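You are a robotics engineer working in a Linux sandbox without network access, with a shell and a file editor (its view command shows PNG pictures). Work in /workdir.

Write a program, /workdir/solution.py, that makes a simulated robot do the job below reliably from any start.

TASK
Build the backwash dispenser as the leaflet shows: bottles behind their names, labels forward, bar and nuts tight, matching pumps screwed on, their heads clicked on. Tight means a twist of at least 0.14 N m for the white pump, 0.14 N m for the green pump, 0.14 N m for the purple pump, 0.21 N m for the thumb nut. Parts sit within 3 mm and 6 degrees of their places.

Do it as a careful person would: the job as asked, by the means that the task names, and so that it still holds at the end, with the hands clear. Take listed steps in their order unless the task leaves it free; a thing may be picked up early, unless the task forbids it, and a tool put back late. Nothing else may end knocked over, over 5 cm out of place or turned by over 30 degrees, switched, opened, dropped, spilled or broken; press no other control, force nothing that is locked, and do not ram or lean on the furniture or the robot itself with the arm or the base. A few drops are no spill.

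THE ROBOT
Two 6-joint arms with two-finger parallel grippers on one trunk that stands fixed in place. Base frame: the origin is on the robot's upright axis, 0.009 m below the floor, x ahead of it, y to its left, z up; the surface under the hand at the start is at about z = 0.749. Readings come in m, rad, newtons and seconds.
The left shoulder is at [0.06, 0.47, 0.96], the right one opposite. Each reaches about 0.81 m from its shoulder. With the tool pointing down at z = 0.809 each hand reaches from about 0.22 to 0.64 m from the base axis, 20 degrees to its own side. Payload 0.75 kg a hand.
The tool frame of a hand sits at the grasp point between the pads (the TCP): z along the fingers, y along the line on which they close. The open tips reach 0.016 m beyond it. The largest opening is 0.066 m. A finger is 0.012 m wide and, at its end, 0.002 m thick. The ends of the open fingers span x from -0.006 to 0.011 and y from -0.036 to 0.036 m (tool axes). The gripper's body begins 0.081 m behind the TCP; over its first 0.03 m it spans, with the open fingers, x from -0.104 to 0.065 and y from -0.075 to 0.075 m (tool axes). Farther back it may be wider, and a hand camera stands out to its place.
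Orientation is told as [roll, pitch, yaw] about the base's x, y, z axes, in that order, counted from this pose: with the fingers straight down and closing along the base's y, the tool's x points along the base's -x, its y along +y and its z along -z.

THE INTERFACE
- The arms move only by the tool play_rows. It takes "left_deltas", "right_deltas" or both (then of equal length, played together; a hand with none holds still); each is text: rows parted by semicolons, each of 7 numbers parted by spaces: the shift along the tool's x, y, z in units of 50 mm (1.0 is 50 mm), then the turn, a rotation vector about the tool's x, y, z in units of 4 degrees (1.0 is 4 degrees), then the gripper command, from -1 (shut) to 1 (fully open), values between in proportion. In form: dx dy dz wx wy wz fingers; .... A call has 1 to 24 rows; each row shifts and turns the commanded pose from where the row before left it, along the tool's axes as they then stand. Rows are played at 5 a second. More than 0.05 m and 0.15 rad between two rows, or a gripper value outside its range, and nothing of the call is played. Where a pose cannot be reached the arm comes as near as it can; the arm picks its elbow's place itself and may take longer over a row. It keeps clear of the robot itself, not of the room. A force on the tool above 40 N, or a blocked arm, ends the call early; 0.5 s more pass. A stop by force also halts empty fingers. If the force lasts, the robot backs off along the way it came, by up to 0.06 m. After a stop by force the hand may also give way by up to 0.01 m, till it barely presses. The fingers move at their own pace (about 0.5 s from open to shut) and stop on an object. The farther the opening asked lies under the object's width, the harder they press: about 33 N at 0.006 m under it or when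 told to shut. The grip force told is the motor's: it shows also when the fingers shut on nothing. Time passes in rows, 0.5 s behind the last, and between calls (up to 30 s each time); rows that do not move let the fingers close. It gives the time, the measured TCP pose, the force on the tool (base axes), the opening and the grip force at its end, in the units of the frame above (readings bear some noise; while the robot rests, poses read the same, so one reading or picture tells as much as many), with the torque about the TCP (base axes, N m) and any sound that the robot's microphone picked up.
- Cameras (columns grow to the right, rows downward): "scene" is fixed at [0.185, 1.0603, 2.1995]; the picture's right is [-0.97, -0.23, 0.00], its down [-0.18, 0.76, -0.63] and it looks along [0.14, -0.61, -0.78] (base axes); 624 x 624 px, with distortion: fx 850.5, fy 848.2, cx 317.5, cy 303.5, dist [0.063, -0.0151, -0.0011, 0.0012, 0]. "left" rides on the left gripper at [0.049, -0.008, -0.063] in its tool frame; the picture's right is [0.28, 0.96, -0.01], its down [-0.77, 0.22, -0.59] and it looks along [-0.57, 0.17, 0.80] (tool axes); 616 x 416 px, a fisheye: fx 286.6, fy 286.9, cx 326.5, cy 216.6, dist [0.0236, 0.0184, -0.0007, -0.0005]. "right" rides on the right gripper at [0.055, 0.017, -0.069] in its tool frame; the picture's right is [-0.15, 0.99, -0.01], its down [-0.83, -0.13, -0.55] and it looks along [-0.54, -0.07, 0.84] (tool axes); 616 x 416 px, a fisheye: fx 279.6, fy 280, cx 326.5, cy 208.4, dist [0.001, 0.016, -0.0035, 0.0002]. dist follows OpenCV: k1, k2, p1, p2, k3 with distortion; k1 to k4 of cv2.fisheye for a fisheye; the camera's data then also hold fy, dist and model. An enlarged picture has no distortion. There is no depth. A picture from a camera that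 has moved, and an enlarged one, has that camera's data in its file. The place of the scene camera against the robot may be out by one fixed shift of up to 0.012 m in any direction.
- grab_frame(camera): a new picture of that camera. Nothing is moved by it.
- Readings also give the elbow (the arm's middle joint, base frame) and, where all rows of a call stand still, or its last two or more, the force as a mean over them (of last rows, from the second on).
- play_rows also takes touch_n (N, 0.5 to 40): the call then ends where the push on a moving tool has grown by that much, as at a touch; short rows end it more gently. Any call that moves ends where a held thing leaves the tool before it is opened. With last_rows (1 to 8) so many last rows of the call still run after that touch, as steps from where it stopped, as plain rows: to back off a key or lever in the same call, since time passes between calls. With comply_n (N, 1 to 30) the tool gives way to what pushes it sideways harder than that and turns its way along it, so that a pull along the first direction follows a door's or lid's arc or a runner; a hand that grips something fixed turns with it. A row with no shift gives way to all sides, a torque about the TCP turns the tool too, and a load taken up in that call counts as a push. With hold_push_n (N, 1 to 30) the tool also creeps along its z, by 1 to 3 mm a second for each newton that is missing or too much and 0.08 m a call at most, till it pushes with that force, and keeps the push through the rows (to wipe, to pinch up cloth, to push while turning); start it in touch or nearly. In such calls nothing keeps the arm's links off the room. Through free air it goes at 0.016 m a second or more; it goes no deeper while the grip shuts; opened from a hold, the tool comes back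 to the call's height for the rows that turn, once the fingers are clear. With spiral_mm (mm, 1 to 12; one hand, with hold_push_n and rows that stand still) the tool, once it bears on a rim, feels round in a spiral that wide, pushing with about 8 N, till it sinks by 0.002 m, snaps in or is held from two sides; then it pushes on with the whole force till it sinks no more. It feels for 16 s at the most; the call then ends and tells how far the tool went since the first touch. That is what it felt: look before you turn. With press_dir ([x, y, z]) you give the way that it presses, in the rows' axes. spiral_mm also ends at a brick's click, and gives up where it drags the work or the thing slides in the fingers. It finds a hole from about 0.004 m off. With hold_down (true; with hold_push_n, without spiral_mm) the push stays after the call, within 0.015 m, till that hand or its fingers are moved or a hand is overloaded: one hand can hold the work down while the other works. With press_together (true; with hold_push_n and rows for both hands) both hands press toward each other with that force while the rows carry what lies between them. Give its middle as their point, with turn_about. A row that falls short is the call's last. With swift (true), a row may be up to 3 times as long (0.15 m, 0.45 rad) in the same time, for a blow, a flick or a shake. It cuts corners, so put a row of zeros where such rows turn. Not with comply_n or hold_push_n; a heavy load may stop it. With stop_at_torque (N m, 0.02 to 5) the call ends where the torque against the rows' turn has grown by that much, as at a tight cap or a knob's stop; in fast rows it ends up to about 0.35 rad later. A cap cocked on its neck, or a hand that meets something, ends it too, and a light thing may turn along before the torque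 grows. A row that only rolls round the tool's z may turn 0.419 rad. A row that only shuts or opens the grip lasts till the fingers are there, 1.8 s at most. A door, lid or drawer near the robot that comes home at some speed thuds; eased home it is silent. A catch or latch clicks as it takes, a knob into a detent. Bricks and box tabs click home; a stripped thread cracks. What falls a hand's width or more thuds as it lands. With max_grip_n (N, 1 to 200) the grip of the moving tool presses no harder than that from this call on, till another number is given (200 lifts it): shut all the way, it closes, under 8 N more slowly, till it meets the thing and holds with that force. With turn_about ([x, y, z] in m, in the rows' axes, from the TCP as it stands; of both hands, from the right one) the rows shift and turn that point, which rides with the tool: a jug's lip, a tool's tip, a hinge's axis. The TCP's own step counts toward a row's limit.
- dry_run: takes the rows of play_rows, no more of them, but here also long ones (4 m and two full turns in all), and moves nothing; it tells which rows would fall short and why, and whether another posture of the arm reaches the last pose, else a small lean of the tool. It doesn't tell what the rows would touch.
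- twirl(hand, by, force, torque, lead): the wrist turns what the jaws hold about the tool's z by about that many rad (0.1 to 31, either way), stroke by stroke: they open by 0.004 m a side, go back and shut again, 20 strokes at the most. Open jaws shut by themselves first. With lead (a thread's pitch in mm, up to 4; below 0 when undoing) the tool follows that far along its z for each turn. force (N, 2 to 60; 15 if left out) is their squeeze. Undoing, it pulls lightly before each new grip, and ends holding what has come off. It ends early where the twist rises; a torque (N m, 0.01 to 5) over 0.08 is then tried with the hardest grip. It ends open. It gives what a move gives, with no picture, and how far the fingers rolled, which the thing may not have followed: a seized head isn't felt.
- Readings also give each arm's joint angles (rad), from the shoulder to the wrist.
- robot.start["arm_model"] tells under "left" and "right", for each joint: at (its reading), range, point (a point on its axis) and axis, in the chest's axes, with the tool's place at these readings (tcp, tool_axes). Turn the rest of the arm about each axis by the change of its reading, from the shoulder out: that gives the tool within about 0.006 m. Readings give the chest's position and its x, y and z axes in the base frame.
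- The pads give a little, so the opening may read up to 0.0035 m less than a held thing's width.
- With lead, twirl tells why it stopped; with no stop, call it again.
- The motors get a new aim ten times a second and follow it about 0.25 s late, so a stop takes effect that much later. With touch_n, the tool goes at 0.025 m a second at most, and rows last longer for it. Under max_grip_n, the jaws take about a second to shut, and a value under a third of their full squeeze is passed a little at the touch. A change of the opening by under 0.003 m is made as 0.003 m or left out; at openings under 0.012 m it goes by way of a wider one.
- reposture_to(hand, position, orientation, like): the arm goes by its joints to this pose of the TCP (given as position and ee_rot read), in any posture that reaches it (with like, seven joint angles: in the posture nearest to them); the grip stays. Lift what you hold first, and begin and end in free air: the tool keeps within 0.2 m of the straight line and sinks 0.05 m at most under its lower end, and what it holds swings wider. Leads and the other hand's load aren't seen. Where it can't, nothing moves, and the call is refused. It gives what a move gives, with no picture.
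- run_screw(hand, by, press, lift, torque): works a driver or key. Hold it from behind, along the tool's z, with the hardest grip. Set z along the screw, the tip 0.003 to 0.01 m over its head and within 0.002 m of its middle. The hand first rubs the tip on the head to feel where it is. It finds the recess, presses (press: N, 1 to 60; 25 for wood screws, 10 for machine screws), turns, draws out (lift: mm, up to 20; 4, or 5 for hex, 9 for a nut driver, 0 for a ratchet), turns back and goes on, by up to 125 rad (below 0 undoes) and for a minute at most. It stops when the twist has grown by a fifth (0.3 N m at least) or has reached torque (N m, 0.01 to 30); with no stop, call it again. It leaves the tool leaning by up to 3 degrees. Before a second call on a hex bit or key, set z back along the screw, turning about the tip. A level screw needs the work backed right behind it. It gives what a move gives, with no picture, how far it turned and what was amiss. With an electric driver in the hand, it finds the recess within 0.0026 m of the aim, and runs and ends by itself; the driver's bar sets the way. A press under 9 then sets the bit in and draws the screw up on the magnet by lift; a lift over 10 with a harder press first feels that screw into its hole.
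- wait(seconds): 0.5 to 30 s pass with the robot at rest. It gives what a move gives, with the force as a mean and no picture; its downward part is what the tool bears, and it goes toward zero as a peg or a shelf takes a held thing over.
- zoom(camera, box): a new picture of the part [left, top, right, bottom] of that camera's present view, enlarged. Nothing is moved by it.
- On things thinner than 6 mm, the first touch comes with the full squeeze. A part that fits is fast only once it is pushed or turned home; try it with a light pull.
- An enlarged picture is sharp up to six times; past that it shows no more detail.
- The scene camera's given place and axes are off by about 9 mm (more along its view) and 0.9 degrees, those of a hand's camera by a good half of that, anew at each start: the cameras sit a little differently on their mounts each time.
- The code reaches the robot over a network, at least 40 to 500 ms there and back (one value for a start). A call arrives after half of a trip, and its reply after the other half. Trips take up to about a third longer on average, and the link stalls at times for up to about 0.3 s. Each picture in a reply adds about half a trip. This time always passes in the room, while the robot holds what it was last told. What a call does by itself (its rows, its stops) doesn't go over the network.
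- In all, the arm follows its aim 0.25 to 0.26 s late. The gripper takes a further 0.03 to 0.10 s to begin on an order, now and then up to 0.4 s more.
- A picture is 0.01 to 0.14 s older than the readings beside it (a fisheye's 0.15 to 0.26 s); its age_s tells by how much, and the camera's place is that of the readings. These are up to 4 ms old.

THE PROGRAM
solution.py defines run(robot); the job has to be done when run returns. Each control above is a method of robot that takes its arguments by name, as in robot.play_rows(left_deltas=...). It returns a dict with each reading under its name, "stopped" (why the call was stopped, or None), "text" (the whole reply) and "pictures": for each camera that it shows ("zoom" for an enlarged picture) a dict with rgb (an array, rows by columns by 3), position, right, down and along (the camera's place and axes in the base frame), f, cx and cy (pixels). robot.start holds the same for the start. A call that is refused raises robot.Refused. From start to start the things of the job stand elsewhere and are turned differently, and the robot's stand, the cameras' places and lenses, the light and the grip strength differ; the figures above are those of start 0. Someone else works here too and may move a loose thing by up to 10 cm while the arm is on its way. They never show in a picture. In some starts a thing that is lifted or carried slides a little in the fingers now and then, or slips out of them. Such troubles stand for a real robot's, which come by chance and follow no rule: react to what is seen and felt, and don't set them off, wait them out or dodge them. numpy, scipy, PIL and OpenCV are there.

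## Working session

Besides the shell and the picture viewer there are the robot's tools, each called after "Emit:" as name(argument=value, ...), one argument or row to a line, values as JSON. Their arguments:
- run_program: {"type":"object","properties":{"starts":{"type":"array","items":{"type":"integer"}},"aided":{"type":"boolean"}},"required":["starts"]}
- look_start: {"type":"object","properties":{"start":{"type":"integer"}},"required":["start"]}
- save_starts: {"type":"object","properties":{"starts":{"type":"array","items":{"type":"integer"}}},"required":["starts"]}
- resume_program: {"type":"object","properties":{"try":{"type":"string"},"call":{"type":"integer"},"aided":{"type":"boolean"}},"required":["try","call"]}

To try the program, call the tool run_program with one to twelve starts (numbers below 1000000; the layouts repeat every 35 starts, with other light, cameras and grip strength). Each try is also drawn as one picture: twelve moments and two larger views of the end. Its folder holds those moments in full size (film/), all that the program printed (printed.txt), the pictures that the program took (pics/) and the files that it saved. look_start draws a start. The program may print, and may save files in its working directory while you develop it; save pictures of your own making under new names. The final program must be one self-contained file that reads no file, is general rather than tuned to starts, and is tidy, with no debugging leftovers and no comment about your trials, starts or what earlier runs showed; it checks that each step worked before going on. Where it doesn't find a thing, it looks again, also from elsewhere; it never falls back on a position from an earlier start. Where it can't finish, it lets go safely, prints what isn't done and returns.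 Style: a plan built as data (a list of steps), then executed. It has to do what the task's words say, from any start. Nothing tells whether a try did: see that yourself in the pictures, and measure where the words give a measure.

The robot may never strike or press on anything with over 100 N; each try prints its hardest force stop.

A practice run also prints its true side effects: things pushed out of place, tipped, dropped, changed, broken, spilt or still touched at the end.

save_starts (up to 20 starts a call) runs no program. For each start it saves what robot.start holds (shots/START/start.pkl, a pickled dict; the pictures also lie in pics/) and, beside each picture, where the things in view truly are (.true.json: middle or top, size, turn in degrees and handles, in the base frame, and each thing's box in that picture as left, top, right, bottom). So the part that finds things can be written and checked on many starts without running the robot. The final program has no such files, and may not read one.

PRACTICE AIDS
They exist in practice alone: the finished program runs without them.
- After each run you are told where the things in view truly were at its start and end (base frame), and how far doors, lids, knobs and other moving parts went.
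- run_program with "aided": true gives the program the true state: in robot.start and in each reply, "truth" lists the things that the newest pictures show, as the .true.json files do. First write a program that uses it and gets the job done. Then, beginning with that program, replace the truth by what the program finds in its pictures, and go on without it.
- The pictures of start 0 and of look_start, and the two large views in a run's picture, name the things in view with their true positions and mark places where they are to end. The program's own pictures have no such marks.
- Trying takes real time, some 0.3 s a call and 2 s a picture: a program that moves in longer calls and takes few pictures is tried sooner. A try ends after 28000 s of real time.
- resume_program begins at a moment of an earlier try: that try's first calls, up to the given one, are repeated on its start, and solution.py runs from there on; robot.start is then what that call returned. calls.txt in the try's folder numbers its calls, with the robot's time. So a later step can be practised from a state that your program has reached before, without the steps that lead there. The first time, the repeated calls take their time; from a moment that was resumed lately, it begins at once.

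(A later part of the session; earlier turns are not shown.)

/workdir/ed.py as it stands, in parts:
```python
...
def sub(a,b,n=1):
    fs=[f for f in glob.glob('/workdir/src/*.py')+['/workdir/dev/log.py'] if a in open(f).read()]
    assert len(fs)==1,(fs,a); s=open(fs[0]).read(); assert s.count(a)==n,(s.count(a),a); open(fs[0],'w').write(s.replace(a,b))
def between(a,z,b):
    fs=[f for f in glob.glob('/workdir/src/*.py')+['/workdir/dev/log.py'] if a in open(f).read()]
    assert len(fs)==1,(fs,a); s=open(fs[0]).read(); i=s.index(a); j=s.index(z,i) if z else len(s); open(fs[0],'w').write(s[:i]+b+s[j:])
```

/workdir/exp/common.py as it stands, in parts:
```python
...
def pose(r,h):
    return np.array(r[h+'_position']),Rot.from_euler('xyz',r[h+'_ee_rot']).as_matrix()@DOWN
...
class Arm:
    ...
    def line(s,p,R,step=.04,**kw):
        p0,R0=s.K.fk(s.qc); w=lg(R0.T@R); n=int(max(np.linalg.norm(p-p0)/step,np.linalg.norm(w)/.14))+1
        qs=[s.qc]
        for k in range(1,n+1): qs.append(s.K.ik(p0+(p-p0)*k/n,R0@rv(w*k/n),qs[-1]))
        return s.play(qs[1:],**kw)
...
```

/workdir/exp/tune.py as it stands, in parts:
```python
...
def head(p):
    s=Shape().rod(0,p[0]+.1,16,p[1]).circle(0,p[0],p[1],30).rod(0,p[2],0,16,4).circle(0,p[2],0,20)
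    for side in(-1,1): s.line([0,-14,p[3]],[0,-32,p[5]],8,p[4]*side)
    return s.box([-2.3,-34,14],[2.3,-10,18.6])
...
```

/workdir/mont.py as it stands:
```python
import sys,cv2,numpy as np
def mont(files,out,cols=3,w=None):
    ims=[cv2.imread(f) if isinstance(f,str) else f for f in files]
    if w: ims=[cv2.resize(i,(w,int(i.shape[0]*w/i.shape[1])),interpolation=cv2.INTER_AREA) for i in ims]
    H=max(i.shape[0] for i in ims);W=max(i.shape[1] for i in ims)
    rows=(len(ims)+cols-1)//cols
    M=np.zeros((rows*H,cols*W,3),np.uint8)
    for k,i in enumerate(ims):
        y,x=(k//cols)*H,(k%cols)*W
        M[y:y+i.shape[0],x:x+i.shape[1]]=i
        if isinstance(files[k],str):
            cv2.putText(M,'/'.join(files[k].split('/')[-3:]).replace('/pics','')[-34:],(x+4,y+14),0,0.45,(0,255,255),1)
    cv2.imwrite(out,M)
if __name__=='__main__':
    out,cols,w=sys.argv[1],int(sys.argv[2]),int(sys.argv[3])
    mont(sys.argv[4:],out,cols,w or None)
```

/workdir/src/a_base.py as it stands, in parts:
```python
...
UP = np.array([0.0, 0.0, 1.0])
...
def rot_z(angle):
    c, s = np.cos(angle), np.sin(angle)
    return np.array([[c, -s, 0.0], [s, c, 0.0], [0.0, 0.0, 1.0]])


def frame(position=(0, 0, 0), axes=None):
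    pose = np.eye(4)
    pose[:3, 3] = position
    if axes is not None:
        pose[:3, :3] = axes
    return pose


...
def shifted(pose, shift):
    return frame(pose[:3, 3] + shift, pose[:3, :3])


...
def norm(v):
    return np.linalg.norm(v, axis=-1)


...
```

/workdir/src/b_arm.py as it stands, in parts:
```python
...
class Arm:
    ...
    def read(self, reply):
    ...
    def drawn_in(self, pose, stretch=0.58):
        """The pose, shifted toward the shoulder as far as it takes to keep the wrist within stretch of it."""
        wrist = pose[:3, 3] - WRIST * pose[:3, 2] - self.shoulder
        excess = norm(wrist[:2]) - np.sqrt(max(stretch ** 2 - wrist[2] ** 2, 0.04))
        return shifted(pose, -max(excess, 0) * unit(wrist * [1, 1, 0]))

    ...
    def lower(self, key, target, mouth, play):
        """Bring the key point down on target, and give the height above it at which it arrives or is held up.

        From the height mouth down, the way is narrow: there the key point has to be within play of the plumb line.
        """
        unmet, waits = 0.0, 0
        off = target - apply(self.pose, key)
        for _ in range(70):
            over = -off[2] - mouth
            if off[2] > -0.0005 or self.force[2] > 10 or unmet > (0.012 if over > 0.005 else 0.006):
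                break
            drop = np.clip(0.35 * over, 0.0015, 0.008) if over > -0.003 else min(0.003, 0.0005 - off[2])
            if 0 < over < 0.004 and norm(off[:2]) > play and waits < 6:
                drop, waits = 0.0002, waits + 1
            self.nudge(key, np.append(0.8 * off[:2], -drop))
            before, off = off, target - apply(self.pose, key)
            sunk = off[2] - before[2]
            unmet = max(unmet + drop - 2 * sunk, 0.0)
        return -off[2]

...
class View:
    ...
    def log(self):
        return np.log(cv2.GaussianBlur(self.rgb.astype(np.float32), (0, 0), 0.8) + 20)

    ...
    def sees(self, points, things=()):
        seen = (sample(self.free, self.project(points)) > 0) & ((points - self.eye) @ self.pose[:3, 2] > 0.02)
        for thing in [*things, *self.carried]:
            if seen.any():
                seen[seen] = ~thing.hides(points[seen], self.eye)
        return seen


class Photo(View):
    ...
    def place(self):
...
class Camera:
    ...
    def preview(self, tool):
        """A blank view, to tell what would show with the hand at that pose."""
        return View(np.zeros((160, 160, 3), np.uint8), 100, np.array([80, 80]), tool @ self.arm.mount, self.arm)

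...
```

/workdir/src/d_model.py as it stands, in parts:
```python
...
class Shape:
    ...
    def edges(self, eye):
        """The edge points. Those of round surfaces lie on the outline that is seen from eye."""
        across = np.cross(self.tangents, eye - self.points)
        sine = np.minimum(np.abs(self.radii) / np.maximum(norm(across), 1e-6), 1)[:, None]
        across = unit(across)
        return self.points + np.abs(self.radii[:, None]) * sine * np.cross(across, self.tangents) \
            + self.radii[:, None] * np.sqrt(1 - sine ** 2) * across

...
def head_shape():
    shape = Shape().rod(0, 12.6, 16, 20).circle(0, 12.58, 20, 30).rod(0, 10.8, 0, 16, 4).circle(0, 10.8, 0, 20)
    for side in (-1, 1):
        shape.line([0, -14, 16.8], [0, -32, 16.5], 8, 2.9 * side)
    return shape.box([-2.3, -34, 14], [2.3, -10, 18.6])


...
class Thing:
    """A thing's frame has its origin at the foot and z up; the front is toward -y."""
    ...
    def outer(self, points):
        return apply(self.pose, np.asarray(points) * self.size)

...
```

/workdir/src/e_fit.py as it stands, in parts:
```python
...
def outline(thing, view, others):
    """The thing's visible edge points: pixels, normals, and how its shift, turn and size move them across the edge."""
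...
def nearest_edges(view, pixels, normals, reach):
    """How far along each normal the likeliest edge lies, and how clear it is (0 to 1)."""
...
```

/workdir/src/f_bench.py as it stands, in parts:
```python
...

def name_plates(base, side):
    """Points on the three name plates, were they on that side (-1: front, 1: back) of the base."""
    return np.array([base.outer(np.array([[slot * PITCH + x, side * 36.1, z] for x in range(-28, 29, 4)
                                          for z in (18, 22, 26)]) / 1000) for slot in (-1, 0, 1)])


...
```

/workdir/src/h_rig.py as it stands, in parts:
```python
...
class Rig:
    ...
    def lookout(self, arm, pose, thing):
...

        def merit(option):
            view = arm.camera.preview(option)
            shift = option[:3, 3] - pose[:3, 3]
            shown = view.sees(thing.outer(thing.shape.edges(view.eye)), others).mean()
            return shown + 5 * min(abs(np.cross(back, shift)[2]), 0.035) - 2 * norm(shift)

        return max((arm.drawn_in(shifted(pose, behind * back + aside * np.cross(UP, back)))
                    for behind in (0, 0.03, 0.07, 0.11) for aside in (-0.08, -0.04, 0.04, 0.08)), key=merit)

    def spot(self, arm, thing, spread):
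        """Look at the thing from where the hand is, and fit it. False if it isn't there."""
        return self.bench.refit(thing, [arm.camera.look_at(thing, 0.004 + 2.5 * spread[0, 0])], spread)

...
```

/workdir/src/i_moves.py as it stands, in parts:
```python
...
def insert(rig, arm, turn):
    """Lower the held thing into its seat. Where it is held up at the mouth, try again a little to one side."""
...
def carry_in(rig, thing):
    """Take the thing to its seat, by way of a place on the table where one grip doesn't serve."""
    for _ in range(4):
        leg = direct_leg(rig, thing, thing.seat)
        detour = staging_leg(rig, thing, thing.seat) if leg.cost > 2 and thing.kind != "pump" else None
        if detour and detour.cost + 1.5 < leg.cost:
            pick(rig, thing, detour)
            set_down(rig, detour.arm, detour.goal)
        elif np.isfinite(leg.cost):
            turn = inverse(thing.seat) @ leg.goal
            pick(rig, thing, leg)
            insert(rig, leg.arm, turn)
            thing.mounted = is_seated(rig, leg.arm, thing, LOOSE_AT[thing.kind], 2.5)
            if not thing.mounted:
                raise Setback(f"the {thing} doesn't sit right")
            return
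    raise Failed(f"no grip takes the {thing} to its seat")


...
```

```bash
cd /workdir && cat dev/log.py; cat build.sh ed.py; cat src/c_calib.py
```

```text
# ======================= dev only
import pickle,os,re,time,glob,traceback
np.set_printoptions(precision=1,suppress=True,linewidth=220)
LOG=open('log.txt','w',buffering=1); G=dict(n=0,t=0,pic=0,rig=None,truth={},im=0,trace=None)
def log(*a): print('%d/%.0f'%(G['n'],G['t']),*a,file=LOG)
def start_no(): return int(re.search(r'start(\d+)',os.getcwd()).group(1))
def txt(r): return ' | '.join(l for l in r['text'].split('\n') if l and not re.match(r'(left|right)[_ ]|chest|t:',l))
class Spy:
    def __init__(s,r): s.r=r; s.start=r.start
    def __getattr__(s,k):
        f=getattr(s.r,k)
        if k=='Refused': return f
        def g(**kw):
            G['n']+=1; r=f(**kw); G['t']=r.get('t',G['t'])
            if k in('play_rows','wait') and txt(r): log('   !!',txt(r)[:230])
            if 'truth' in r: T=r['truth']; G['truth']=T['things'] if isinstance(T,dict) else T
            return r
        return g
def tr(thing):
    c=[t for t in G['truth'] if (thing.colour or '') in t['name'] and t['name'].endswith(thing.kind)]
    if not c or thing.pose is None: return ''
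    t=min(c,key=lambda t:norm(np.array(t['centre'])-thing.place)); return 'T%s y%d t%d'%(np.int_(np.array(t['centre'])*1e3),t['yaw'],t['tilt'])
def ps(P): return '%s y%.1f t%.1f'%(P[:3,3]*1e3,np.degrees(yaw_of(P)),np.degrees(tilt_of(P)))
def overlay(v,thing,others,size=420):
    im=np.ascontiguousarray((255*(v.rgb[...,::-1]/255.)**.8).astype(np.uint8)); k=size/im.shape[0]; im=cv2.resize(im,None,fx=k,fy=k,interpolation=cv2.INTER_AREA)
    for x in (outline(thing,v,others)[0]+.5)*k-.5: cv2.circle(im,tuple((x*16).astype(int)),18,(0,0,255),-1,cv2.LINE_AA,4)
    return im
_fit=fit
def fit(thing,views,spread,others=()):
    s=_fit(thing,views,spread,others); G['fit']=(s,thing,others); return s
def patch(o,name):
    old=getattr(o,name) if o else globals()[name]
    def deco(f):
        w=lambda *a,**k:f(old,*a,**k)
        setattr(o,name,w) if o else globals().__setitem__(name,w)
    return deco
@patch(Bench,'refit')
def _(old,self,thing,views,spread,*a,**k):
    P=thing.pose; ok=old(self,thing,views,spread,*a,**k); s,t,others=G['fit']; G['im']+=1
    log('  fit#%d'%G['im'],thing,'%.2f'%s,'' if ok else 'NO',gap(P,t.pose)*1e3,ps(t.pose),tr(thing))
    try: cv2.imwrite('f%03d.jpg'%G['im'],np.hstack([overlay(v,t,others) for v in views[:3]]))
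    except Exception as e: log('overlay',e)
    return ok
@patch(Arm,'nudge')
def _(old,self,key,shift,*a,**k):
    r=old(self,key,shift,*a,**k)
    if G['trace'] is not None: e=(apply(self.pose,key)-G['target'])*1e3; G['trace'].append('%.1f/%.1f'%(norm(e[:2]),e[2]))
    return r
@patch(Arm,'lower')
def _(old,self,key,target,mouth,*a,**k):
    e=(apply(self.pose,key)-target)*1e3; G['trace']=['%.1f/%.1f'%(norm(e[:2]),e[2])]; G['target']=target
    try: return old(self,key,target,mouth,*a,**k)
    finally: log('  lower m%.1f'%(mouth*1e3),*G['trace'],'F',self.force); G['trace']=None
@patch(Rig,'route')
def _(old,self,arm,goal):
    r=old(self,arm,goal)
    if G.get('routes'): log('  route',arm.hand,*[np.int_(arm.pose_at(q)[:3,3]*1e3) for q in r])
    return r
@patch(Rig,'look_for')
def _(old,self,*parts):
    log(' look_for',*map(str,parts)); P={t:t.pose for t in self.bench.parts}
    try: return old(self,*parts)
    finally:
        for t in self.bench.parts:
            if t.pose is not None and t.kind!='stud' and (P[t] is None or np.abs(P[t]-t.pose)[:3,3].max()>.003): log('   found',t,ps(t.pose),'s%.3f'%t.size)
@patch(None,'pick')
def _(old,rig,thing,leg):
    T=thing.pose@leg.grip; log(' pick',thing,leg.arm.hand,'lean %.1f cost %.1f'%(np.pi-tilt_of(T),leg.cost),'r %.2f->%.2f'%(leg.arm.distance(thing.place),leg.arm.distance(leg.goal[:3,3])),'to',ps(leg.goal)); return old(rig,thing,leg)
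@patch(None,'grasp')
def _(old,arm,thing):
    try: return old(arm,thing)
    finally: log('  grasp w%.1f g%.0f'%(arm.width*1e3,arm.reply[arm.hand+'_grasp_force']),arm.pose[:3,3]*1e3,tr(thing))
@patch(None,'is_seated')
def _(old,rig,arm,thing,*a):
    r=old(rig,arm,thing,*a); log('  seated',thing,r,seat_offset(thing)*1e3); return r
@patch(None,'roll')
def _(old,arm,angle,*a,**k):
    q=arm.q[5]; r=old(arm,angle,*a,**k); m=arm.reply[arm.hand+'_wrist_torque'][2]
    if angle>1: log('  roll %.2f M%.2f'%(abs(arm.q[5]-q),m),arm.pose[:3,3]*1e3)
    G.setdefault('felt',[]).append(m); return r
@patch(None,'twist_up')
def _(old,*a):
    G['felt']=[]; r=old(*a); log('  twist',*G['felt']); return r
@patch(None,'tow')
def _(old,rig,pull): log(' tow',pull.end,pull.start*1e3,pull.goal*1e3); return old(rig,pull)
@patch(None,'colours_of_names')
def _(old,base,side,views,things):
    r=old(base,side,views,things); log('  names',side,[greenness(p,views,things) for p in name_plates(base,side)],r)
    im=views[-1].rgb[...,::-1].copy()
    for x in views[-1].project(name_plates(base,side).reshape(-1,3)): cv2.circle(im,tuple(x.astype(int)),1,(0,0,255),-1)
    cv2.imwrite('names%d.jpg'%side,im); return r
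RAW=[]
@patch(Arm,'lead_after')
def _(old,self,asked,moved): RAW.append((G['n'],self.hand=='left',*self.q,*asked,*moved,*self.force)); return old(self,asked,moved)
@patch(Arm,'step')
def _(old,self,goal,*a,**k):
    r=old(self,goal,*a,**k)
    if self.fingers<-.9 and not self.held: log('   pull',gap(goal,self.pose)*1e3,'lean %.1f'%(np.pi-tilt_of(goal)),'Ftool',self.force@self.pose[:3,:3],'w%.1f'%(self.width*1e3))
    return r
def checkpoint(rig,k):
    B=rig.bench
    D=dict(k=k,n=G['n'],arms=[(a.errors,a.told_mount,a.lead,a.fingers) for a in rig.arms],scene=rig.scene.errors,B=(B.height,B.size,B.edges),
      fix={n:(t.pose,t.size,t.shape.__dict__) for n,t in B.fixtures.items()},parts=[{**t.__dict__,'shape':None,'host':t.host and B.parts.index(t.host)} for t in B.parts])
    pickle.dump(D,open('/workdir/cache/ck/%d_%.1f.pkl'%(start_no(),G['t']),'wb'))
@patch(Rig,'__init__')
def _(old,rig,robot):
    old(rig,robot); G['rig']=rig; D=G.get('ck')
    if D:
        B=rig.bench
        for a,x in zip(rig.arms,D['arms']): a.errors,a.told_mount,a.lead,a.fingers=x
        rig.scene.errors=D['scene']; B.height,B.size,B.edges=D['B']; B.missing=[]
        for n,(P,s,d) in D['fix'].items(): sh=Shape(); sh.__dict__.update(d); B.fixtures[n]=Thing(n,P,s,sh)
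        for t,d in zip(B.parts,D['parts']): t.__dict__.update({**d,'shape':t.shape,'host':None if d['host'] is None else B.parts[d['host']]})
def judge(robot):
    T=robot.grab_frame(camera='scene').get('truth')
    if not T: return
    T=G['truth']; b=[t for t in T if t['name']=='dispenser base'][0]; s=b['size'][0]/.31; B=frame(b['centre'][:2]+[b['foot_top_z'][0]],rot_z(np.radians(b['yaw'])))
    for t in sorted(T,key=lambda t:t['name'].split()[-1]):
        k=t['name'].split()[-1]; top={'bottle':130,'bar':109,'nut':122.7,'pump':151.2,'head':163.7}.get(k)
        if top: p=apply(inverse(B),t['centre'][:2]+[t['foot_top_z'][1]])*1e3/s; log('J',t['name'],p-[0,0,top],'%d'%wrap(t['yaw']-b['yaw'],360),t['tilt'])
_run=run
def run(robot):
    robot=Spy(robot); k0=0; G['t']=robot.start['t']
    if robot.start['t']>1:
        f=min(glob.glob('/workdir/cache/ck/%d_*.pkl'%start_no()),key=lambda f:abs(float(f.split('_')[-1][:-4])-robot.start['t']))
        G['ck']=pickle.load(open(f,'rb')); k0=G['ck']['k']; G['n']=G['ck']['n']; log('resume',f)
        robot.start={**robot.start,**robot.wait(seconds=.5)}
        robot.start['pictures']={c:robot.grab_frame(camera=c)['pictures'][c] for c in HANDS+('scene',)}
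    def wrapped(k,st):
        def f(rig,*a):
            if k<k0 or k>=G.get('stop',99): return
            if k and not any(x.held for x in rig.arms) and not rig.bench.missing: checkpoint(rig,k)
            log('STEP',k,st.text,'cpu%.0f'%time.process_time())
            try: return st.action(rig,*a)
            except Exception as e: log('EXC',type(e).__name__,e); raise
        return st._replace(action=f)
    PLAN[:]=[wrapped(k,st) for k,st in enumerate(PLAN)]
    try: _run(robot)
    except Exception: log(traceback.format_exc()); print(traceback.format_exc()[-300:])
    judge(robot); np.save('raw.npy',np.array(RAW))
#!/bin/bash
# usage: build.sh [dev files...]
cd /workdir; cat src/[a-z]_*.py "$@" > solution.py; python3 -m py_compile solution.py && wc -l solution.py
import glob
def sub(a,b,n=1):
    fs=[f for f in glob.glob('/workdir/src/*.py')+['/workdir/dev/log.py'] if a in open(f).read()]
    assert len(fs)==1,(fs,a); s=open(fs[0]).read(); assert s.count(a)==n,(s.count(a),a); open(fs[0],'w').write(s.replace(a,b))
def between(a,z,b):
    fs=[f for f in glob.glob('/workdir/src/*.py')+['/workdir/dev/log.py'] if a in open(f).read()]
    assert len(fs)==1,(fs,a); s=open(fs[0]).read(); i=s.index(a); j=s.index(z,i) if z else len(s); open(fs[0],'w').write(s[:i]+b+s[j:])


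# ---------------------------------------------------------------- calibration

def feature_tracks(views):
    """Points seen in several views: the view, track number and pixel of each sighting."""
    sift, matcher = cv2.SIFT_create(1100, contrastThreshold=0.02, enable_precise_upscale=True), cv2.BFMatcher()
    pixels, marks = [], []
    for view in views:
        grey = cv2.cvtColor(view.rgb, cv2.COLOR_RGB2GRAY)
        grey = cv2.convertScaleAbs(grey, alpha=230 / max(np.percentile(grey, 97), 40))
        keys, descriptors = sift.detectAndCompute(grey, None)
        pixels.append(np.array([key.pt for key in keys]).reshape(-1, 2))
        marks.append(descriptors)
    first = np.cumsum([0] + [len(p) for p in pixels])
    links = [np.zeros((0, 2), int)]
    for i, a in enumerate(views):
        for j, b in enumerate(views[:i]):
            if min(len(pixels[i]), len(pixels[j])) < 20 or norm(a.eye - b.eye) < 0.01:
                continue
            pairs = np.array([(m.queryIdx, m.trainIdx) for m, other in matcher.knnMatch(marks[i], marks[j], 2)
                              if m.distance < 0.72 * other.distance], int).reshape(-1, 2)
            pairs = pairs[norm(pixels[i][pairs[:, 0]] - pixels[j][pairs[:, 1]]) > 4]  # not the fingers
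            across = np.cross(a.rays(pixels[i][pairs[:, 0]]), b.rays(pixels[j][pairs[:, 1]]))
            pairs = pairs[np.abs(across @ unit(a.eye - b.eye)) < 0.25]
            if len(pairs) < 16:
                continue
            _, good = cv2.findEssentialMat((pixels[i][pairs[:, 0]] - a.centre) / a.f,
                                           (pixels[j][pairs[:, 1]] - b.centre) / b.f,
                                           np.eye(3), cv2.RANSAC, 0.999, 0.8 / min(a.f, b.f))
            if good is not None and good.sum() >= 14:
                links.append(pairs[good.ravel() > 0] + [first[i], first[j]])
    links = np.vstack(links)
    graph = sparse.coo_matrix((np.ones(len(links)), links.T), (first[-1], first[-1]))
    return np.repeat(np.arange(len(views)), np.diff(first)), connected_components(graph, False)[1], np.vstack(pixels)


def summed(index, values, count):
    total = np.zeros((count,) + values.shape[1:])
    np.add.at(total, index, values)
    return total


def error_effect(view):
    """How the errors of a view's arm or camera shift and turn that view."""
    arm = view.camera.arm
    if not arm:
        return np.eye(6)
    _, points, axes = arm.chain.links(view.q + arm.errors[:6])
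    joints = np.vstack([np.cross(axes, view.eye - points).T, axes.T])
    foot = np.eye(6)
    foot[:3, 3:] = -skew(view.eye - points[0])
    return np.hstack([joints, np.kron(np.eye(2), view.tool[:3, :3]), foot[:, :5]])


def adjust_bundle(views):
    """Set the errors of the arms and cameras so that all views agree. Gives the points seen."""
    seen_in, track, pixel = feature_tracks(views)
    owners = list(dict.fromkeys(view.camera.arm or view.camera for view in views))
    first = np.cumsum([0] + [len(owner.errors) for owner in owners])
    count = len(views)
    spread = np.concatenate([owner.ERROR_SPREAD for owner in owners] + [[0.00015] * 3 + [0.0005] * 3] * count)
    state = np.concatenate([owner.errors for owner in owners] + [np.zeros(6 * count)])
    focal, centre = np.array([v.f for v in views]), np.array([v.centre for v in views])
    keep, points = np.ones(len(track), bool), None
    for scale in (20, 8, 3, 1.2, 0.6, 0.4):
        keep &= np.bincount(track, keep)[track] >= 3
        if keep.sum() < 200:
            raise Failed("the cameras see too little in common")
        seen_in, pixel = seen_in[keep], pixel[keep]
        kept, track = np.unique(track[keep], return_inverse=True)
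        xy = (pixel - centre[seen_in]) / focal[seen_in, None]
        points = None if points is None else points[kept]
        for _ in range(4):
            poses = np.array([nudged(v.pose, j) for v, j in zip(views, state[first[-1]:].reshape(-1, 6))])[seen_in]
            eye, axes = poses[:, :3, 3], poses[:, :3, :3]
            if points is None:
                rays = unit(np.einsum("nij,nj->ni", axes, np.c_[xy, np.ones(len(xy))]))
                off_ray = np.eye(3) * 1.002 - rays[:, :, None] * rays[:, None]
                pull = summed(track, off_ray @ (eye + 0.4 * rays)[..., None], len(kept))
                points = np.linalg.solve(summed(track, off_ray, len(kept)), pull)[..., 0]
            reach = points[track] - eye
            local = np.einsum("nji,nj->ni", axes, reach)
            depth = np.maximum(local[:, 2:], 0.05)
            error = (local[:, :2] / depth - xy) * focal[seen_in, None]
            weight = 1 / (0.7 * np.hypot(scale, norm(error)))
            by_local = np.concatenate([np.broadcast_to(np.eye(2), (len(xy), 2, 2)), -xy[..., None]], 2)
            by_point = (by_local * (focal[seen_in] * weight / depth[:, 0])[:, None, None]) @ axes.transpose(0, 2, 1)
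            by_view = np.concatenate([-by_point, by_point @ skew(reach)], 2)
            point_t, view_t = by_point.transpose(0, 2, 1), by_view.transpose(0, 2, 1)
            residual = (error * weight[:, None])[..., None]
            point_cov = np.linalg.inv(summed(track, point_t @ by_point, len(kept)) + 30 * np.eye(3))
            point_slope = summed(track, point_t @ residual, len(kept))
            blocks, shape = (track, np.searchsorted(seen_in, np.arange(count + 1))), (6 * count, 3 * len(kept))
            mixed = sparse.bsr_matrix((view_t @ by_point, *blocks), shape)
            reduced = sparse.bsr_matrix((view_t @ by_point @ point_cov[track], *blocks), shape)
            normal = sparse.block_diag(list(summed(seen_in, view_t @ by_view, count))) - reduced @ mixed.T
            slope = summed(seen_in, view_t @ residual, count).ravel() - reduced @ point_slope.ravel()
            effect = np.hstack([np.zeros((6 * count, first[-1])), np.eye(6 * count)])
            for i, view in enumerate(views):
                k = owners.index(view.camera.arm or view.camera)
                effect[6 * i:6 * i + 6, first[k]:first[k + 1]] = error_effect(view)
            effect *= spread
            step = -np.linalg.solve(effect.T @ (normal @ effect) + np.eye(len(state)), effect.T @ slope + state / spread)
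            state = state + step * spread
            points = points - (point_cov @ (point_slope + (mixed.T @ (effect @ step)).reshape(-1, 3, 1)))[..., 0]
            for k, owner in enumerate(owners):
                owner.errors = state[first[k]:first[k + 1]]
            for view in views:
                view.place()
        keep = norm(error) < 3 * scale
    return points[np.bincount(track, keep) >= 4]


# ahead, to the arm's own side, height, lean, roll about the camera's axis
CALIBRATION_STOPS = [(0.36, 0.36, 1.06, 0.25, 0.0), (0.47, 0.30, 1.00, 0.15, -0.85), (0.50, 0.14, 1.04, 0.55, -1.0),
                     (0.44, 0.10, 0.98, 0.0, 0.0), (0.44, 0.0, 0.98, 0.55, 0.0), (0.33, 0.05, 0.98, 0.15, 0.85),
                     (0.47, 0.16, 1.08, 0.4, 1.1), (0.47, 0.27, 1.02, 0.8, 0.3)]
TABLE_AHEAD = np.array([0.72, 0.0, 0.85])


def calibrate(arms, scene):
    """Look across the table from several postures, and find where the hands and cameras truly are.

    Gives the points seen and the views.
    """
    views = []
    arms[1].swing([arms[1].solve(arms[1].rest)])
    for arm in arms:
        side = SIDE[arm.hand]
        for ahead, aside, height, lean, roll in CALIBRATION_STOPS:
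            place = np.array([ahead, side * aside, height])
            pose = tool_pose(place, bearing(TABLE_AHEAD - place), lean)
            posture = arm.solve(pose @ frame(axes=rot(np.array([-0.57, 0, 0.82]) * roll * side)))
            if posture is not None and arm.swing([posture]):
                views.append(arm.camera.wide())
        arm.swing([arm.solve(arm.rest)])
    views.append(scene.wide())
    points = adjust_bundle(views)
    views.append(scene.look(points[norm(points - np.median(points, axis=0)) < 0.22]))
    return adjust_bundle(views), views
```

```bash
cd /workdir && ls runs | tail -12; for s in 7 45 36; do echo == $s; tail -n 32 runs/035_start$s/log.txt | cut -c1-260 | grep -v ' J '; done
```

```text
031_start44
032_start45
032_start7
033_start38
033_start45
033_start7
034_start38
034_start45
034_start7
035_start36
035_start45
035_start7
== 7
61/112    found base [422.1  28.2 735.2] y90.0 t0.0 s1.022
61/112    found bar [255.7 356.6 748.3] y121.9 t0.0 s1.022
61/112    found nut [ 284.9 -135.   735.8] y0.0 t0.0 s1.022
61/112    found nut [ 328.3 -267.9  735.8] y0.0 t0.0 s1.022
61/112    found white bottle [529.9 203.4 735.8] y7.0 t0.0 s1.022
61/112    found green bottle [388.5 328.3 736.2] y9.0 t0.0 s1.022
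61/112    found purple bottle [463.8 354.5 735.7] y69.7 t0.0 s1.022
61/112    found white pump [ 453.5 -387.   837.6] y0.0 t0.0 s1.022
61/112    found green pump [ 464.  -324.5  837.8] y0.0 t0.0 s1.022
61/112    found purple pump [ 474.5 -262.1  837.7] y0.0 t0.0 s1.022
61/112    found white head [ 270.7 -367.6  735.4] y136.7 t0.0 s1.022
61/112    found green head [ 349.4 -180.2  735.6] y-177.9 t0.0 s1.022
61/112    found purple head [ 257.  -298.9  735.9] y23.5 t0.0 s1.022
61/112 STEP 1 find the bottles' labels cpu17
61/112 STEP 2 bring the base within reach cpu17
61/112  pick green head right lean 0.0 cost 0.7 r 0.41->0.37 to [ 320.  -200.   735.7] y-7.5 t0.0
65/129   fit#1 green head 0.59  [-0.4 -0.1 -0.8  0.   0.   2.1] [ 349.  -180.3  734.8] y-177.8 t0.0 T[ 358 -178  747] y103 t0
77/143   lower m12.0 0.6/21.4 0.7/17.2 0.4/15.8 0.5/14.2 0.9/13.5 1.1/12.5 1.8/10.2 0.9/8.1 0.4/6.0 0.8/5.0 2.5/3.1 2.9/2.5 F [-0.5  2.6 15.9]
81/154   grasp w43.7 g14 [ 349.7 -184.1  789.4] T[ 349 -184  783] y88 t0
81/154 EXC Setback the fingers missed the green head
== 45
358/589   fit#33 base 0.73  [-0.2 -0.1  0.6  0.   0.   0.6] [378.8 -29.  732.1] y-97.3 t0.0 T[379 -29 793] y-98 t0
359/589   fit#34 purple bottle 0.86  [-0.3 -0.  -0.2 -1.   1.9  1.9] [388.8 -55.7 884.8] y-97.1 t0.5 T[388 -55 945] y-97 t0
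365/599   fit#35 base 0.80  [-0.1 -0.1 -0.1  0.   0.   0.7] [378.8 -29.1 732.1] y-97.2 t0.0 T[379 -29 793] y-98 t0
366/599   fit#36 purple bottle 0.86  [-0.   0.1 -0.2 -1.   0.5 -0.4] [ 368.9 -101.2  790.2] y-97.4 t0.1 T[ 368 -100  851] y-97 t0
374/610   lower m20.6 2.4/34.6 3.4/32.0 1.5/25.6 1.0/22.8 0.4/22.6 0.5/21.1 1.5/23.6 1.3/24.8 F [-5.8  9.9 -1.4]
376/612   fit#37 purple bottle 0.86  [-0.1  0.1  0.3  0.5  1.2 -0.5] [ 370.2 -104.1  790. ] y-97.3 t1.1 T[ 370 -104  851] y-97 t1
385/625   lower m20.6 2.0/40.0 2.2/38.5 1.5/31.1 0.3/27.1 1.5/27.6 0.2/25.0 0.3/23.6 1.5/19.9 3.2/24.0 F [-6.  12.1 -1.2]
387/627   fit#38 purple bottle 0.85  [ 0.1  0.1 -0.  -1.1 -1.8 -3.3] [ 371.9 -100.7  789.1] y-96.9 t2.1 T[370 -98 850] y-97 t2
409/656   lower m20.6 4.0/42.7 1.9/32.3 2.9/29.2 1.4/24.4 2.8/25.3 1.6/24.6 0.9/23.5 0.5/23.6 0.7/23.4 0.9/23.1 1.6/22.5 0.6/22.5 0.6/21.0 1.3/17.9 1.1/17.4 1.1/17.6 1.3/17.6 0.3/13.9 0.8/10.0 0.8/7.0 0.3/2.5 0.6/0.1 F [-6.9 14.1  1.4]
413/660   fit#39 base 0.73  [ 0.   0.  -0.5  0.   0.   0.6] [378.8 -29.1 731.5] y-97.2 t0.0 T[379 -29 793] y-98 t0
414/660   fit#40 purple bottle 0.91  [ -0.2  -0.2   0.2  -6.9   2.2 -14.3] [ 369.8 -103.7  743.2] y-97.7 t0.5 T[ 369 -102  804] y-98 t0
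414/660   seated purple bottle True [ 0.3 -1.7 -0.1 -7.4 -3.5 -9. ]
414/660 STEP 7 lay the locking bar on cpu29
414/660  pick bar left lean 0.2 cost 2.3 r 0.40->0.59 to [378.8 -29.1 832.5] y82.8 t0.0
419/671   fit#41 bar 0.87  [ 0.3  0.5 -0.8  0.   0.   0.6] [288.1 146.8 743.3] y95.1 t0.0 T[288 147 749] y95 t0
430/686   lower m12.0 1.8/20.5 0.9/16.9 0.4/15.7 0.6/14.5 0.9/13.5 1.9/10.5 0.4/9.8 0.8/8.6 0.6/5.9 1.0/2.7 0.2/-0.5 F [-2.6  5.4  4.3]
431/687   grasp w40.3 g33 [289.1 145.2 756.1] T[289 147 749] y95 t0
434/690   fit#42 bar 0.84  [-0.  -0.8  0.  -0.7  0.9  0.8] [288.8 145.6 774. ] y95.3 t0.3 T[288 147 780] y95 t0
438/698   fit#43 base 0.00 NO [0. 0. 0. 0. 0. 0.] [378.8 -29.1 731.5] y-97.2 t0.0 T[379 -29 793] y-98 t0
438/698 EXC Setback the base is not where it was
== 36
384/614   fit#34 green bottle 0.90  [-0.   0.1 -0.1  0.   0.8  1.1] [359.9 -30.7 798.3] y95.9 t0.1 T[361 -29 857] y96 t0
402/634   lower m20.9 0.8/37.2 0.3/31.4 0.3/28.4 0.4/25.9 0.3/24.1 0.9/21.8 0.5/20.0 0.8/19.2 0.3/18.4 0.7/17.1 0.7/13.6 0.6/11.0 0.4/8.3 0.3/5.5 0.1/3.0 0.6/0.9 1.3/0.8 1.9/0.6 F [ 4.4 -4.7 11.5]
406/638   fit#35 base 0.77  [ 0.2  0.1 -0.2  0.   0.   0.7] [359.7 -29.8 737.8] y95.9 t0.0 T[360 -29 798] y96 t0
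407/638   fit#36 green bottle 0.87  [-0.1  0.4  0.8  1.6 -0.8 -1.1] [360.3 -31.2 750.5] y95.5 t0.4 T[361 -30 809] y96 t0
407/638   seated green bottle True [ 0.5 -1.4  0.7 -7.8 -0.9 -7.3]
407/638 STEP 6 stand the purple bottle behind its name cpu32
407/638  pick purple bottle left lean 0.2 cost 0.2 r 0.50->0.52 to [352.   44.5 749.7] y95.9 t0.0
412/649   fit#37 purple bottle 0.76  [-0.1 -0.2 -0.7  0.   0.   8.3] [511.5 251.6 738.5] y-166.8 t0.0 T[511 252 797] y-167 t0
424/662   lower m12.0 0.8/21.9 1.5/17.4 1.1/15.8 0.4/15.3 0.8/14.5 0.4/12.7 0.5/11.3 0.1/10.1 0.3/8.5 0.5/5.1 0.3/2.2 0.1/-0.4 F [ 2.2 -1.2  3.8]
425/663   grasp w22.0 g32 [512.7 252.6 854. ] T[511 253 797] y-167 t0
428/666   fit#38 purple bottle 0.83  [ 0.7 -0.6  0.5 -2.  -4.8 -2.7] [511.1 251.  770. ] y-166.8 t0.2 T[511 252 829] y-167 t0
432/675   fit#39 base 0.65  [-0.6  0.8  0.   0.   0.  -2.4] [359.1 -29.  737.8] y95.8 t0.0 T[360 -29 798] y96 t0
433/675   fit#40 purple bottle 0.79  [ 0.2 -0.   0.1 -0.3 -0.5 -3.4] [252.5  82.8 895. ] y95.6 t0.3 T[253  83 954] y96 t0
441/688   fit#41 base 0.66  [ 0.7 -0.2 -0.9  0.   0.   0.1] [359.8 -29.2 736.9] y95.8 t0.0 T[360 -29 798] y96 t0
442/688   fit#42 purple bottle 0.78  [ 0.1  0.2 -0.2  0.5  0.5 -1.7] [351.6  45.7 795.9] y95.6 t0.1 T[352  46 855] y96 t0
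458/705   lower m20.9 1.1/37.3 0.5/31.8 0.5/28.6 0.4/26.6 0.4/23.9 0.3/22.6 0.3/20.6 0.2/19.2 0.2/17.3 0.6/15.8 0.2/12.3 0.3/9.2 0.4/6.8 0.4/4.2 0.3/2.3 1.3/2.0 F [ 2.2 -2.7 13.5]
462/709   fit#43 base 0.63  [ 0.3 -0.  -0.1  0.   0.   0.4] [360.1 -29.3 736.7] y95.8 t0.0 T[360 -29 798] y96 t0
463/709   fit#44 purple bottle 0.81  [-0.  -0.2  1.4 -2.3 -6.2  3.4] [352.9  43.7 751.2] y95.7 t0.4 T[353  45 809] y96 t0
463/709   seated purple bottle False [ 0.3 -1.4  2.5 -6.7 -1.8 -1.1]
463/709 EXC Setback the purple bottle doesn't sit right
```

```bash
cd /workdir && ls runs/035_start7 runs/035_start7/film | head -40; python3 mont.py /tmp/m.jpg 3 500 runs/035_start7/f001.jpg runs/035_start45/f042.jpg runs/035_start45/f043.jpg runs/035_start36/f043.jpg runs/035_start36/f044.jpg; ls runs/035_start7/pics | tail -3
```

```text
runs/035_start7:
calls.txt
f001.jpg
film
film.png
log.txt
pics
printed.txt
raw.npy
solution.py

runs/035_start7/film:
00_0s.png
01_14s.png
02_26s.png
03_48s.png
04_60s.png
05_71s.png
06_86s.png
07_100s.png
08_112s.png
09_136s.png
10_161s.png
11_163s.png
084_zoom.png
107_scene.json
107_scene.png
```

View /tmp/m.jpg

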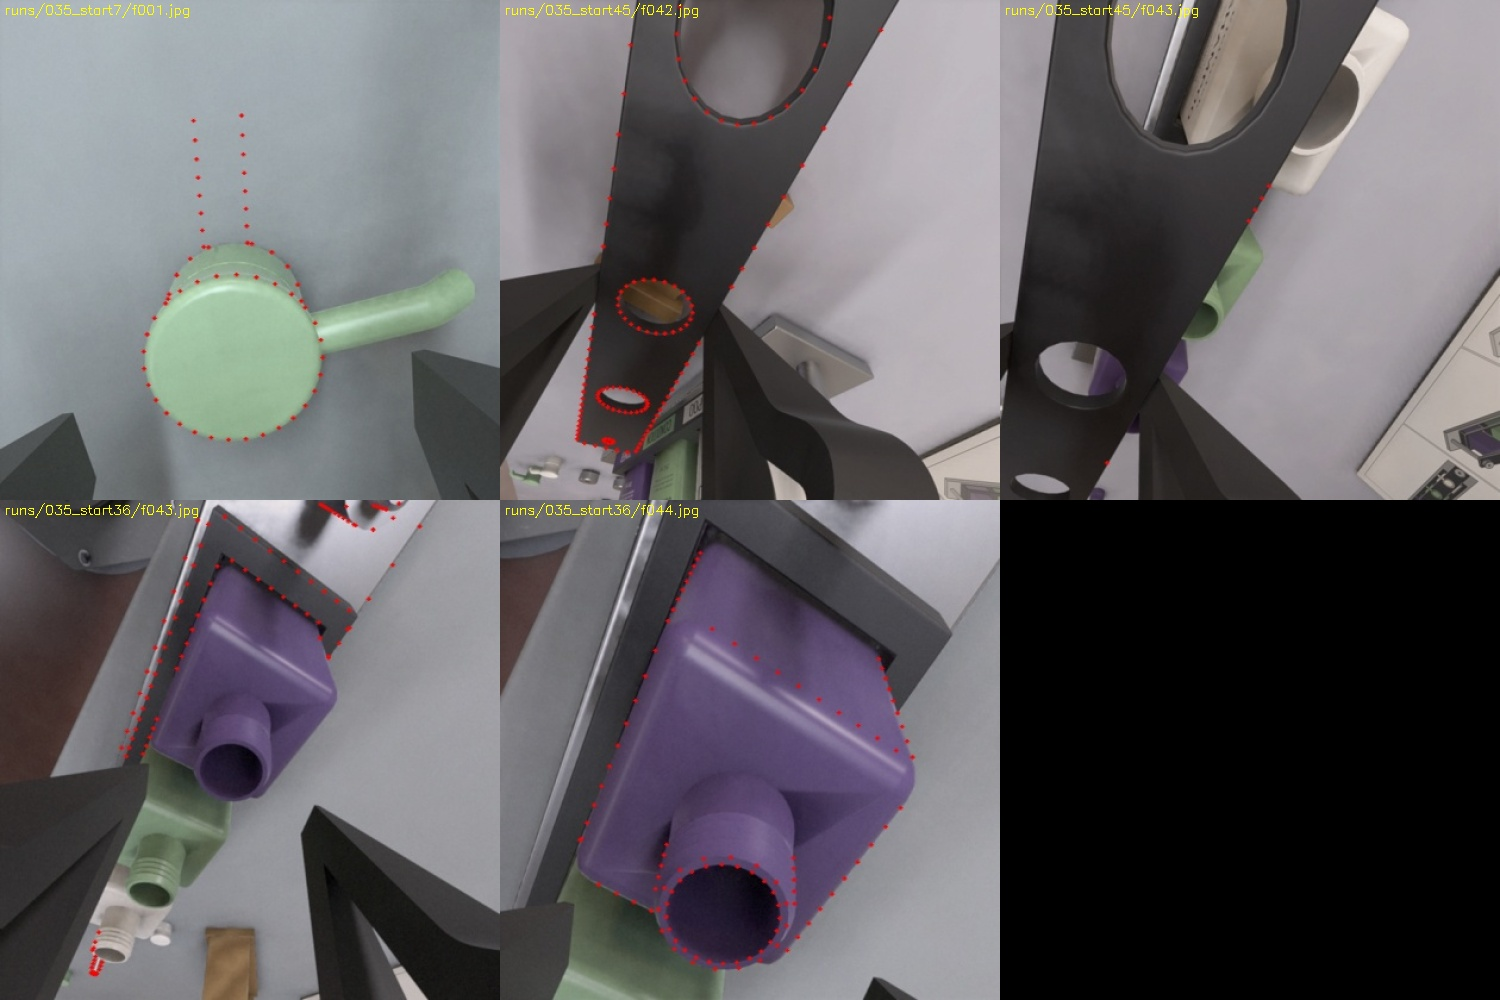

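```bash
cd /workdir && cat > /tmp/e.py <<'EOF'
from ed import *
sub('''        shape.line([0, -14, 16.8], [0, -32, 16.5], 8, 2.9 * side)''','''        shape.line([0, -14, 16.7], [0, -32, 16.7], 10, 2.9 * side)''')
sub('''unmet = max(unmet + drop - 2 * sunk, 0.0)''','''unmet = max(unmet + drop - 2 * max(sunk, 0.0), 0.0)''')
sub('''def name_plates(base, side):''','''def face_spout_forward(head, views, others):
    """Turn the head's frame so that its front is where the spout shows best."""
    def clearness(pose):
        found = [(view, *outline(Thing("head", pose, head.size), view, others)[:2]) for view in views]
        return np.mean(np.concatenate([[0], *(nearest_edges(*entry, 3)[1] for entry in found if len(entry[1]) >= 12)]))

    views = [view for view in views if view.sees(head.place[None])[0]]
    head.pose = max((head.pose @ frame(axes=rot_z(yaw)) for yaw in np.arange(0, 2 * np.pi, 0.06)), key=clearness)


def name_plates(base, side):''')
between('''        def merit(option):
            view = arm.camera.preview''','''    def spot(self''','''        def merit(option):
            view = arm.camera.preview(option)
            shift = option[:3, 3] - pose[:3, 3]
            shown = view.sees(thing.outer(thing.shape.edges(view.eye)), others).mean()
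            return 0.4 * np.log(shown + 0.02) + 5 * min(abs(np.cross(back, shift)[2]), 0.035) - 2 * norm(shift)

        return max((arm.drawn_in(shifted(pose, behind * back + aside * side * np.cross(UP, back)))
                    for behind in (0, 0.03, 0.07, 0.11) for aside in (0.04, 0.08, 0.12) for side in (-1, 1)), key=merit)

''')
sub('''LOOSE_AT[thing.kind], 2.5)''','''LOOSE_AT[thing.kind], 4)''')
EOF
python3 - <<'EOF'
import sys; sys.path.insert(0,'/workdir'); exec(open('/tmp/e.py').read())
EOF
ls cache cache/ck | head -60; cat dev/common.py | head -80; cat exp/sv.py
```

```text
cache:
bench0.pkl
bench1.pkl
bench10.pkl
bench12.pkl
bench13.pkl
bench2.pkl
bench3.pkl
bench4.pkl
bench5.pkl
bench6.pkl
bench8.pkl
bench9.pkl
cal35.pkl
cal36.pkl
cal37.pkl
cal38.pkl
cal39.pkl
cal40.pkl
cal41.pkl
cal43.pkl
cal44.pkl
cal45.pkl
cal47.pkl
cal48.pkl
cal7.pkl
ck
ring38.pkl
ring45.pkl
ring7.pkl
survey0.pkl
survey1.pkl
survey10.pkl
survey12.pkl
survey13.pkl
survey2.pkl
survey3.pkl
survey4.pkl
survey5.pkl
survey6.pkl
survey8.pkl
survey9.pkl

cache/ck:
36_160.1.pkl
36_391.5.pkl
36_428.1.pkl
36_560.7.pkl
36_638.3.pkl
38_107.6.pkl
38_440.5.pkl
38_452.6.pkl
38_575.6.pkl
38_652.2.pkl
38_718.9.pkl
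45_120.0.pkl
45_120.5.pkl
45_121.8.pkl
45_134.6.pkl
45_136.4.pkl


import pickle,os,re,time
np.set_printoptions(precision=1,suppress=True,linewidth=200)
def start_no(): return int(re.search(r'start(\d+)',os.getcwd()).group(1))
def setup(robot):
    for c in HANDS+('scene',):
        if c not in robot.start['pictures']: robot.start['pictures'][c]=robot.grab_frame(camera=c)['pictures'][c]
    arms={h:Arm(robot,h) for h in HANDS}; cams={h:Camera(robot,h,arms.get(h)) for h in HANDS+('scene',)}
    f='/workdir/cache/cal%d.pkl'%start_no()
    if os.path.exists(f):
        E=pickle.load(open(f,'rb'))
        for h in HANDS: arms[h].errors=E[h]; arms[h].told_mount=E[h+'m']
        cams['scene'].errors=E['scene']
        if robot.start['t']<.5:
            for h in ('right','left'): arms[h].swing([rest_posture(arms[h])])
    else:
        (P,c,e),views=calibrate(arms,cams); print('calib',c,e)
        pickle.dump({h:arms[h].errors for h in HANDS}|{h+'m':arms[h].told_mount for h in HANDS}|{'scene':cams['scene'].errors},open(f,'wb'))
    return arms,cams
TR={}
def truth(robot,cam='scene'):
    T=robot.grab_frame(camera=cam)['truth']; T=T['things'] if isinstance(T,dict) else T
    seen=set()
    for t in T:
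        n=t['name']
        if n in seen: n+='2'
        seen.add(n); TR[n]=t
    return TR
def show(robot,*names,cam='scene'):
    T=truth(robot,cam)
    for n in names: t=T[n]; print('   T',n,t['centre'],t['yaw'],t['tilt'],t['foot_top_z'])
def rep(a,tag=''):
    r=a.reply; txt=r['text']
    print(tag,'t%.0f'%r['t'],a.pose[:3,3]*1e3,'F',a.force,'M',np.array(r[a.hand+'_wrist_torque'])*100,'w%.1f'%(a.width*1e3),'g',r[a.hand+'_grasp_force'],r['stopped'],r.get('sound',''))
def tpose(t):
    return frame(t['centre'][:2]+[t['foot_top_z'][0]],rot_z(np.radians(t['yaw'])))
def least_lean(a,p,yaw,up=.05):
    for lean in np.arange(0,1.1,.03):
        G=tool_pose(p,yaw,lean)
        if a.solve(shifted(G,UP*up+.008*heading(a.outward(p)))) is not None: return lean
def goto(a,G,h=1.0):
    def high(P):
        for back in np.arange(0,.3,.01):
            Q=shifted(P,-back*heading(a.outward(P[:3,3]))); Q[2,3]=max(h,Q[2,3]); q=a.solve(Q)
            if q is not None: return q
    return a.swing([high(a.pose),high(G),a.solve(G)])
OUT=[]
def keep(n,v,**k): OUT.append((n,dict(rgb=v.rgb,f=v.f,centre=v.centre,pose=v.pose,tool=getattr(v,'tool',None),opening=getattr(v,'opening',0),**k))); return v
BALL=np.vstack([np.eye(3),-np.eye(3)])
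def best_grip(a,A,Bs,h,yaws=np.arange(0,6.28,.05),up=(.04,.05)):
    """grip pose in the thing's frame"""
    for lean in np.arange(0,1,.05):
        c=[]
        for B in Bs:
          for y in yaws:
            g=tool_pose([0,0,h],y,lean)@frame([-.003,0,-.008])
            qs=[a.solve(shifted(P@g,UP*u+.008*heading(a.outward(P[:3,3])))) for P,u in zip((A,B),up)]
            if all(q is not None for q in qs): c.append((sum(q[5]**2 for q in qs),y,g,B))
        if c: c=min(c,key=lambda c:c[0]); print('lean %.2f yaw %.2f'%(lean,c[1])); return c[2:]
def pick(a,G,w=.05,up=.04):
    a.fingers=2*w/.066-1
    goto(a,shifted(G,UP*up),1.0); a.settle(shifted(G,UP*.025),.0015,.004); a.line(G,pace=.01); ok=a.settle(G,.001,.0015); rep(a,'at %s'%ok); a.set_opening(0); rep(a,'grip'); a.line(shifted(G,UP*up),pace=.01); rep(a,'up')
def held(robot,a,n): 
    t=truth(robot,a.hand)[n]; print('   held',t['centre'],t['yaw'],t['tilt'],apply(inverse(a.pose),t['centre'])*1e3)
def funnel(a,G,hs=(.03,.02,.013,.008,.005,.003,.0015,0),v=True):
    out=[]
    for h in hs:
        a.line(shifted(G,UP*h),pace=.008); e=gap(shifted(G,UP*h),a.pose)*1e3; out.append('%.1f/%.1f/%.0f'%(norm(e[:2]),e[2],norm(e[3:])))
    if v: print('   funnel',*out)
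def txt(r): return ' | '.join(l for l in r['text'].split('\n') if not re.match(r'(left|right)[_ ]|chest|t:',l))
def funnel(a,G,hs=(.03,.02,.013,.008,.005,.0025,0),v=True):
    out=[]; last=a.pose
    for h in hs:
        N=shifted(G,UP*h); e=gap(a.pose,last); k=1 if norm(e[:3])>.004 else .5
        a.line(nudged(N,-e*(1-k)),pace=.008); last=N; e=gap(N,a.pose)*1e3; out.append('%.1f/%.1f/%.0f'%(norm(e[:2]),e[2],norm(e[3:])))
    if v: print('   funnel',*out)
import glob
exec(''.join(open(f).read() for f in sorted(glob.glob('/workdir/src/[a-z]_*.py'))))
import pickle,sys,time; sys.path.insert(0,'/workdir')
from mont import mont
np.set_printoptions(precision=2,suppress=True,linewidth=200)
def mkview(d):
    v=View.__new__(View); v.carried=[]; v.__dict__.update(d)
    if 'jpg' in d: v.rgb=cv2.imdecode(d['jpg'],1)
    return v
def load(n):
    D=pickle.load(open('/workdir/cache/survey%d.pkl'%n,'rb')); T={}
    for t in D['truth']: T[t['name']+('2' if t['name'] in T else '')]=t
    return [mkview(v) for v in D['views']],T,D['P']
LAY=sorted(int(f.split('survey')[-1][:-4]) for f in glob.glob('/workdir/cache/survey*.pkl'))
def bgr(rgb,g=.8): return np.ascontiguousarray((255*(rgb[...,::-1]/255.)**g).astype(np.uint8))
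def tthings(T):
    s=T['dispenser base']['size'][0]/.310; out={}
    for n,t in T.items():
        k='head' if 'head' in n else None if 'stand' in n or 'rest' in n or 'leaflet' in n else [k for k in KINDS if k in n][0]
        if not k: continue
        P=frame(t['centre'][:2]+[t['foot_top_z'][0]],rot_z(np.radians(t['yaw'])))
        if k=='head': P=P@frame([0,.0112*s,0])
        if k=='pump': P[2,3]=t['foot_top_z'][1]-.0342*s
        out[n]=Thing(k,P,s)
    return out
def overlay(v,things,crop=None,size=400):
    im=bgr(v.rgb); im[v.free==0]//=2; im[v.free==0,1]+=40
    pts=np.vstack([outline(t,v,[o for o in things if o is not t])[0] for t in things]); o=np.zeros(2); k=size/im.shape[0]
    if crop is not None:
        p=v.project(crop.outer(crop.shape.points)); h=(p.max(0)-p.min(0)).max()*.6; o=(p.max(0)+p.min(0))/2-h; k=size/2/h
    im=cv2.warpAffine(im,np.array([[k,0,-o[0]*k],[0,k,-o[1]*k]]),(size,size),flags=cv2.INTER_CUBIC)
    for x in (pts-o)*k: cv2.circle(im,tuple((x*16).astype(int)),18,(0,0,255),-1,cv2.LINE_AA,4)
    return im
```

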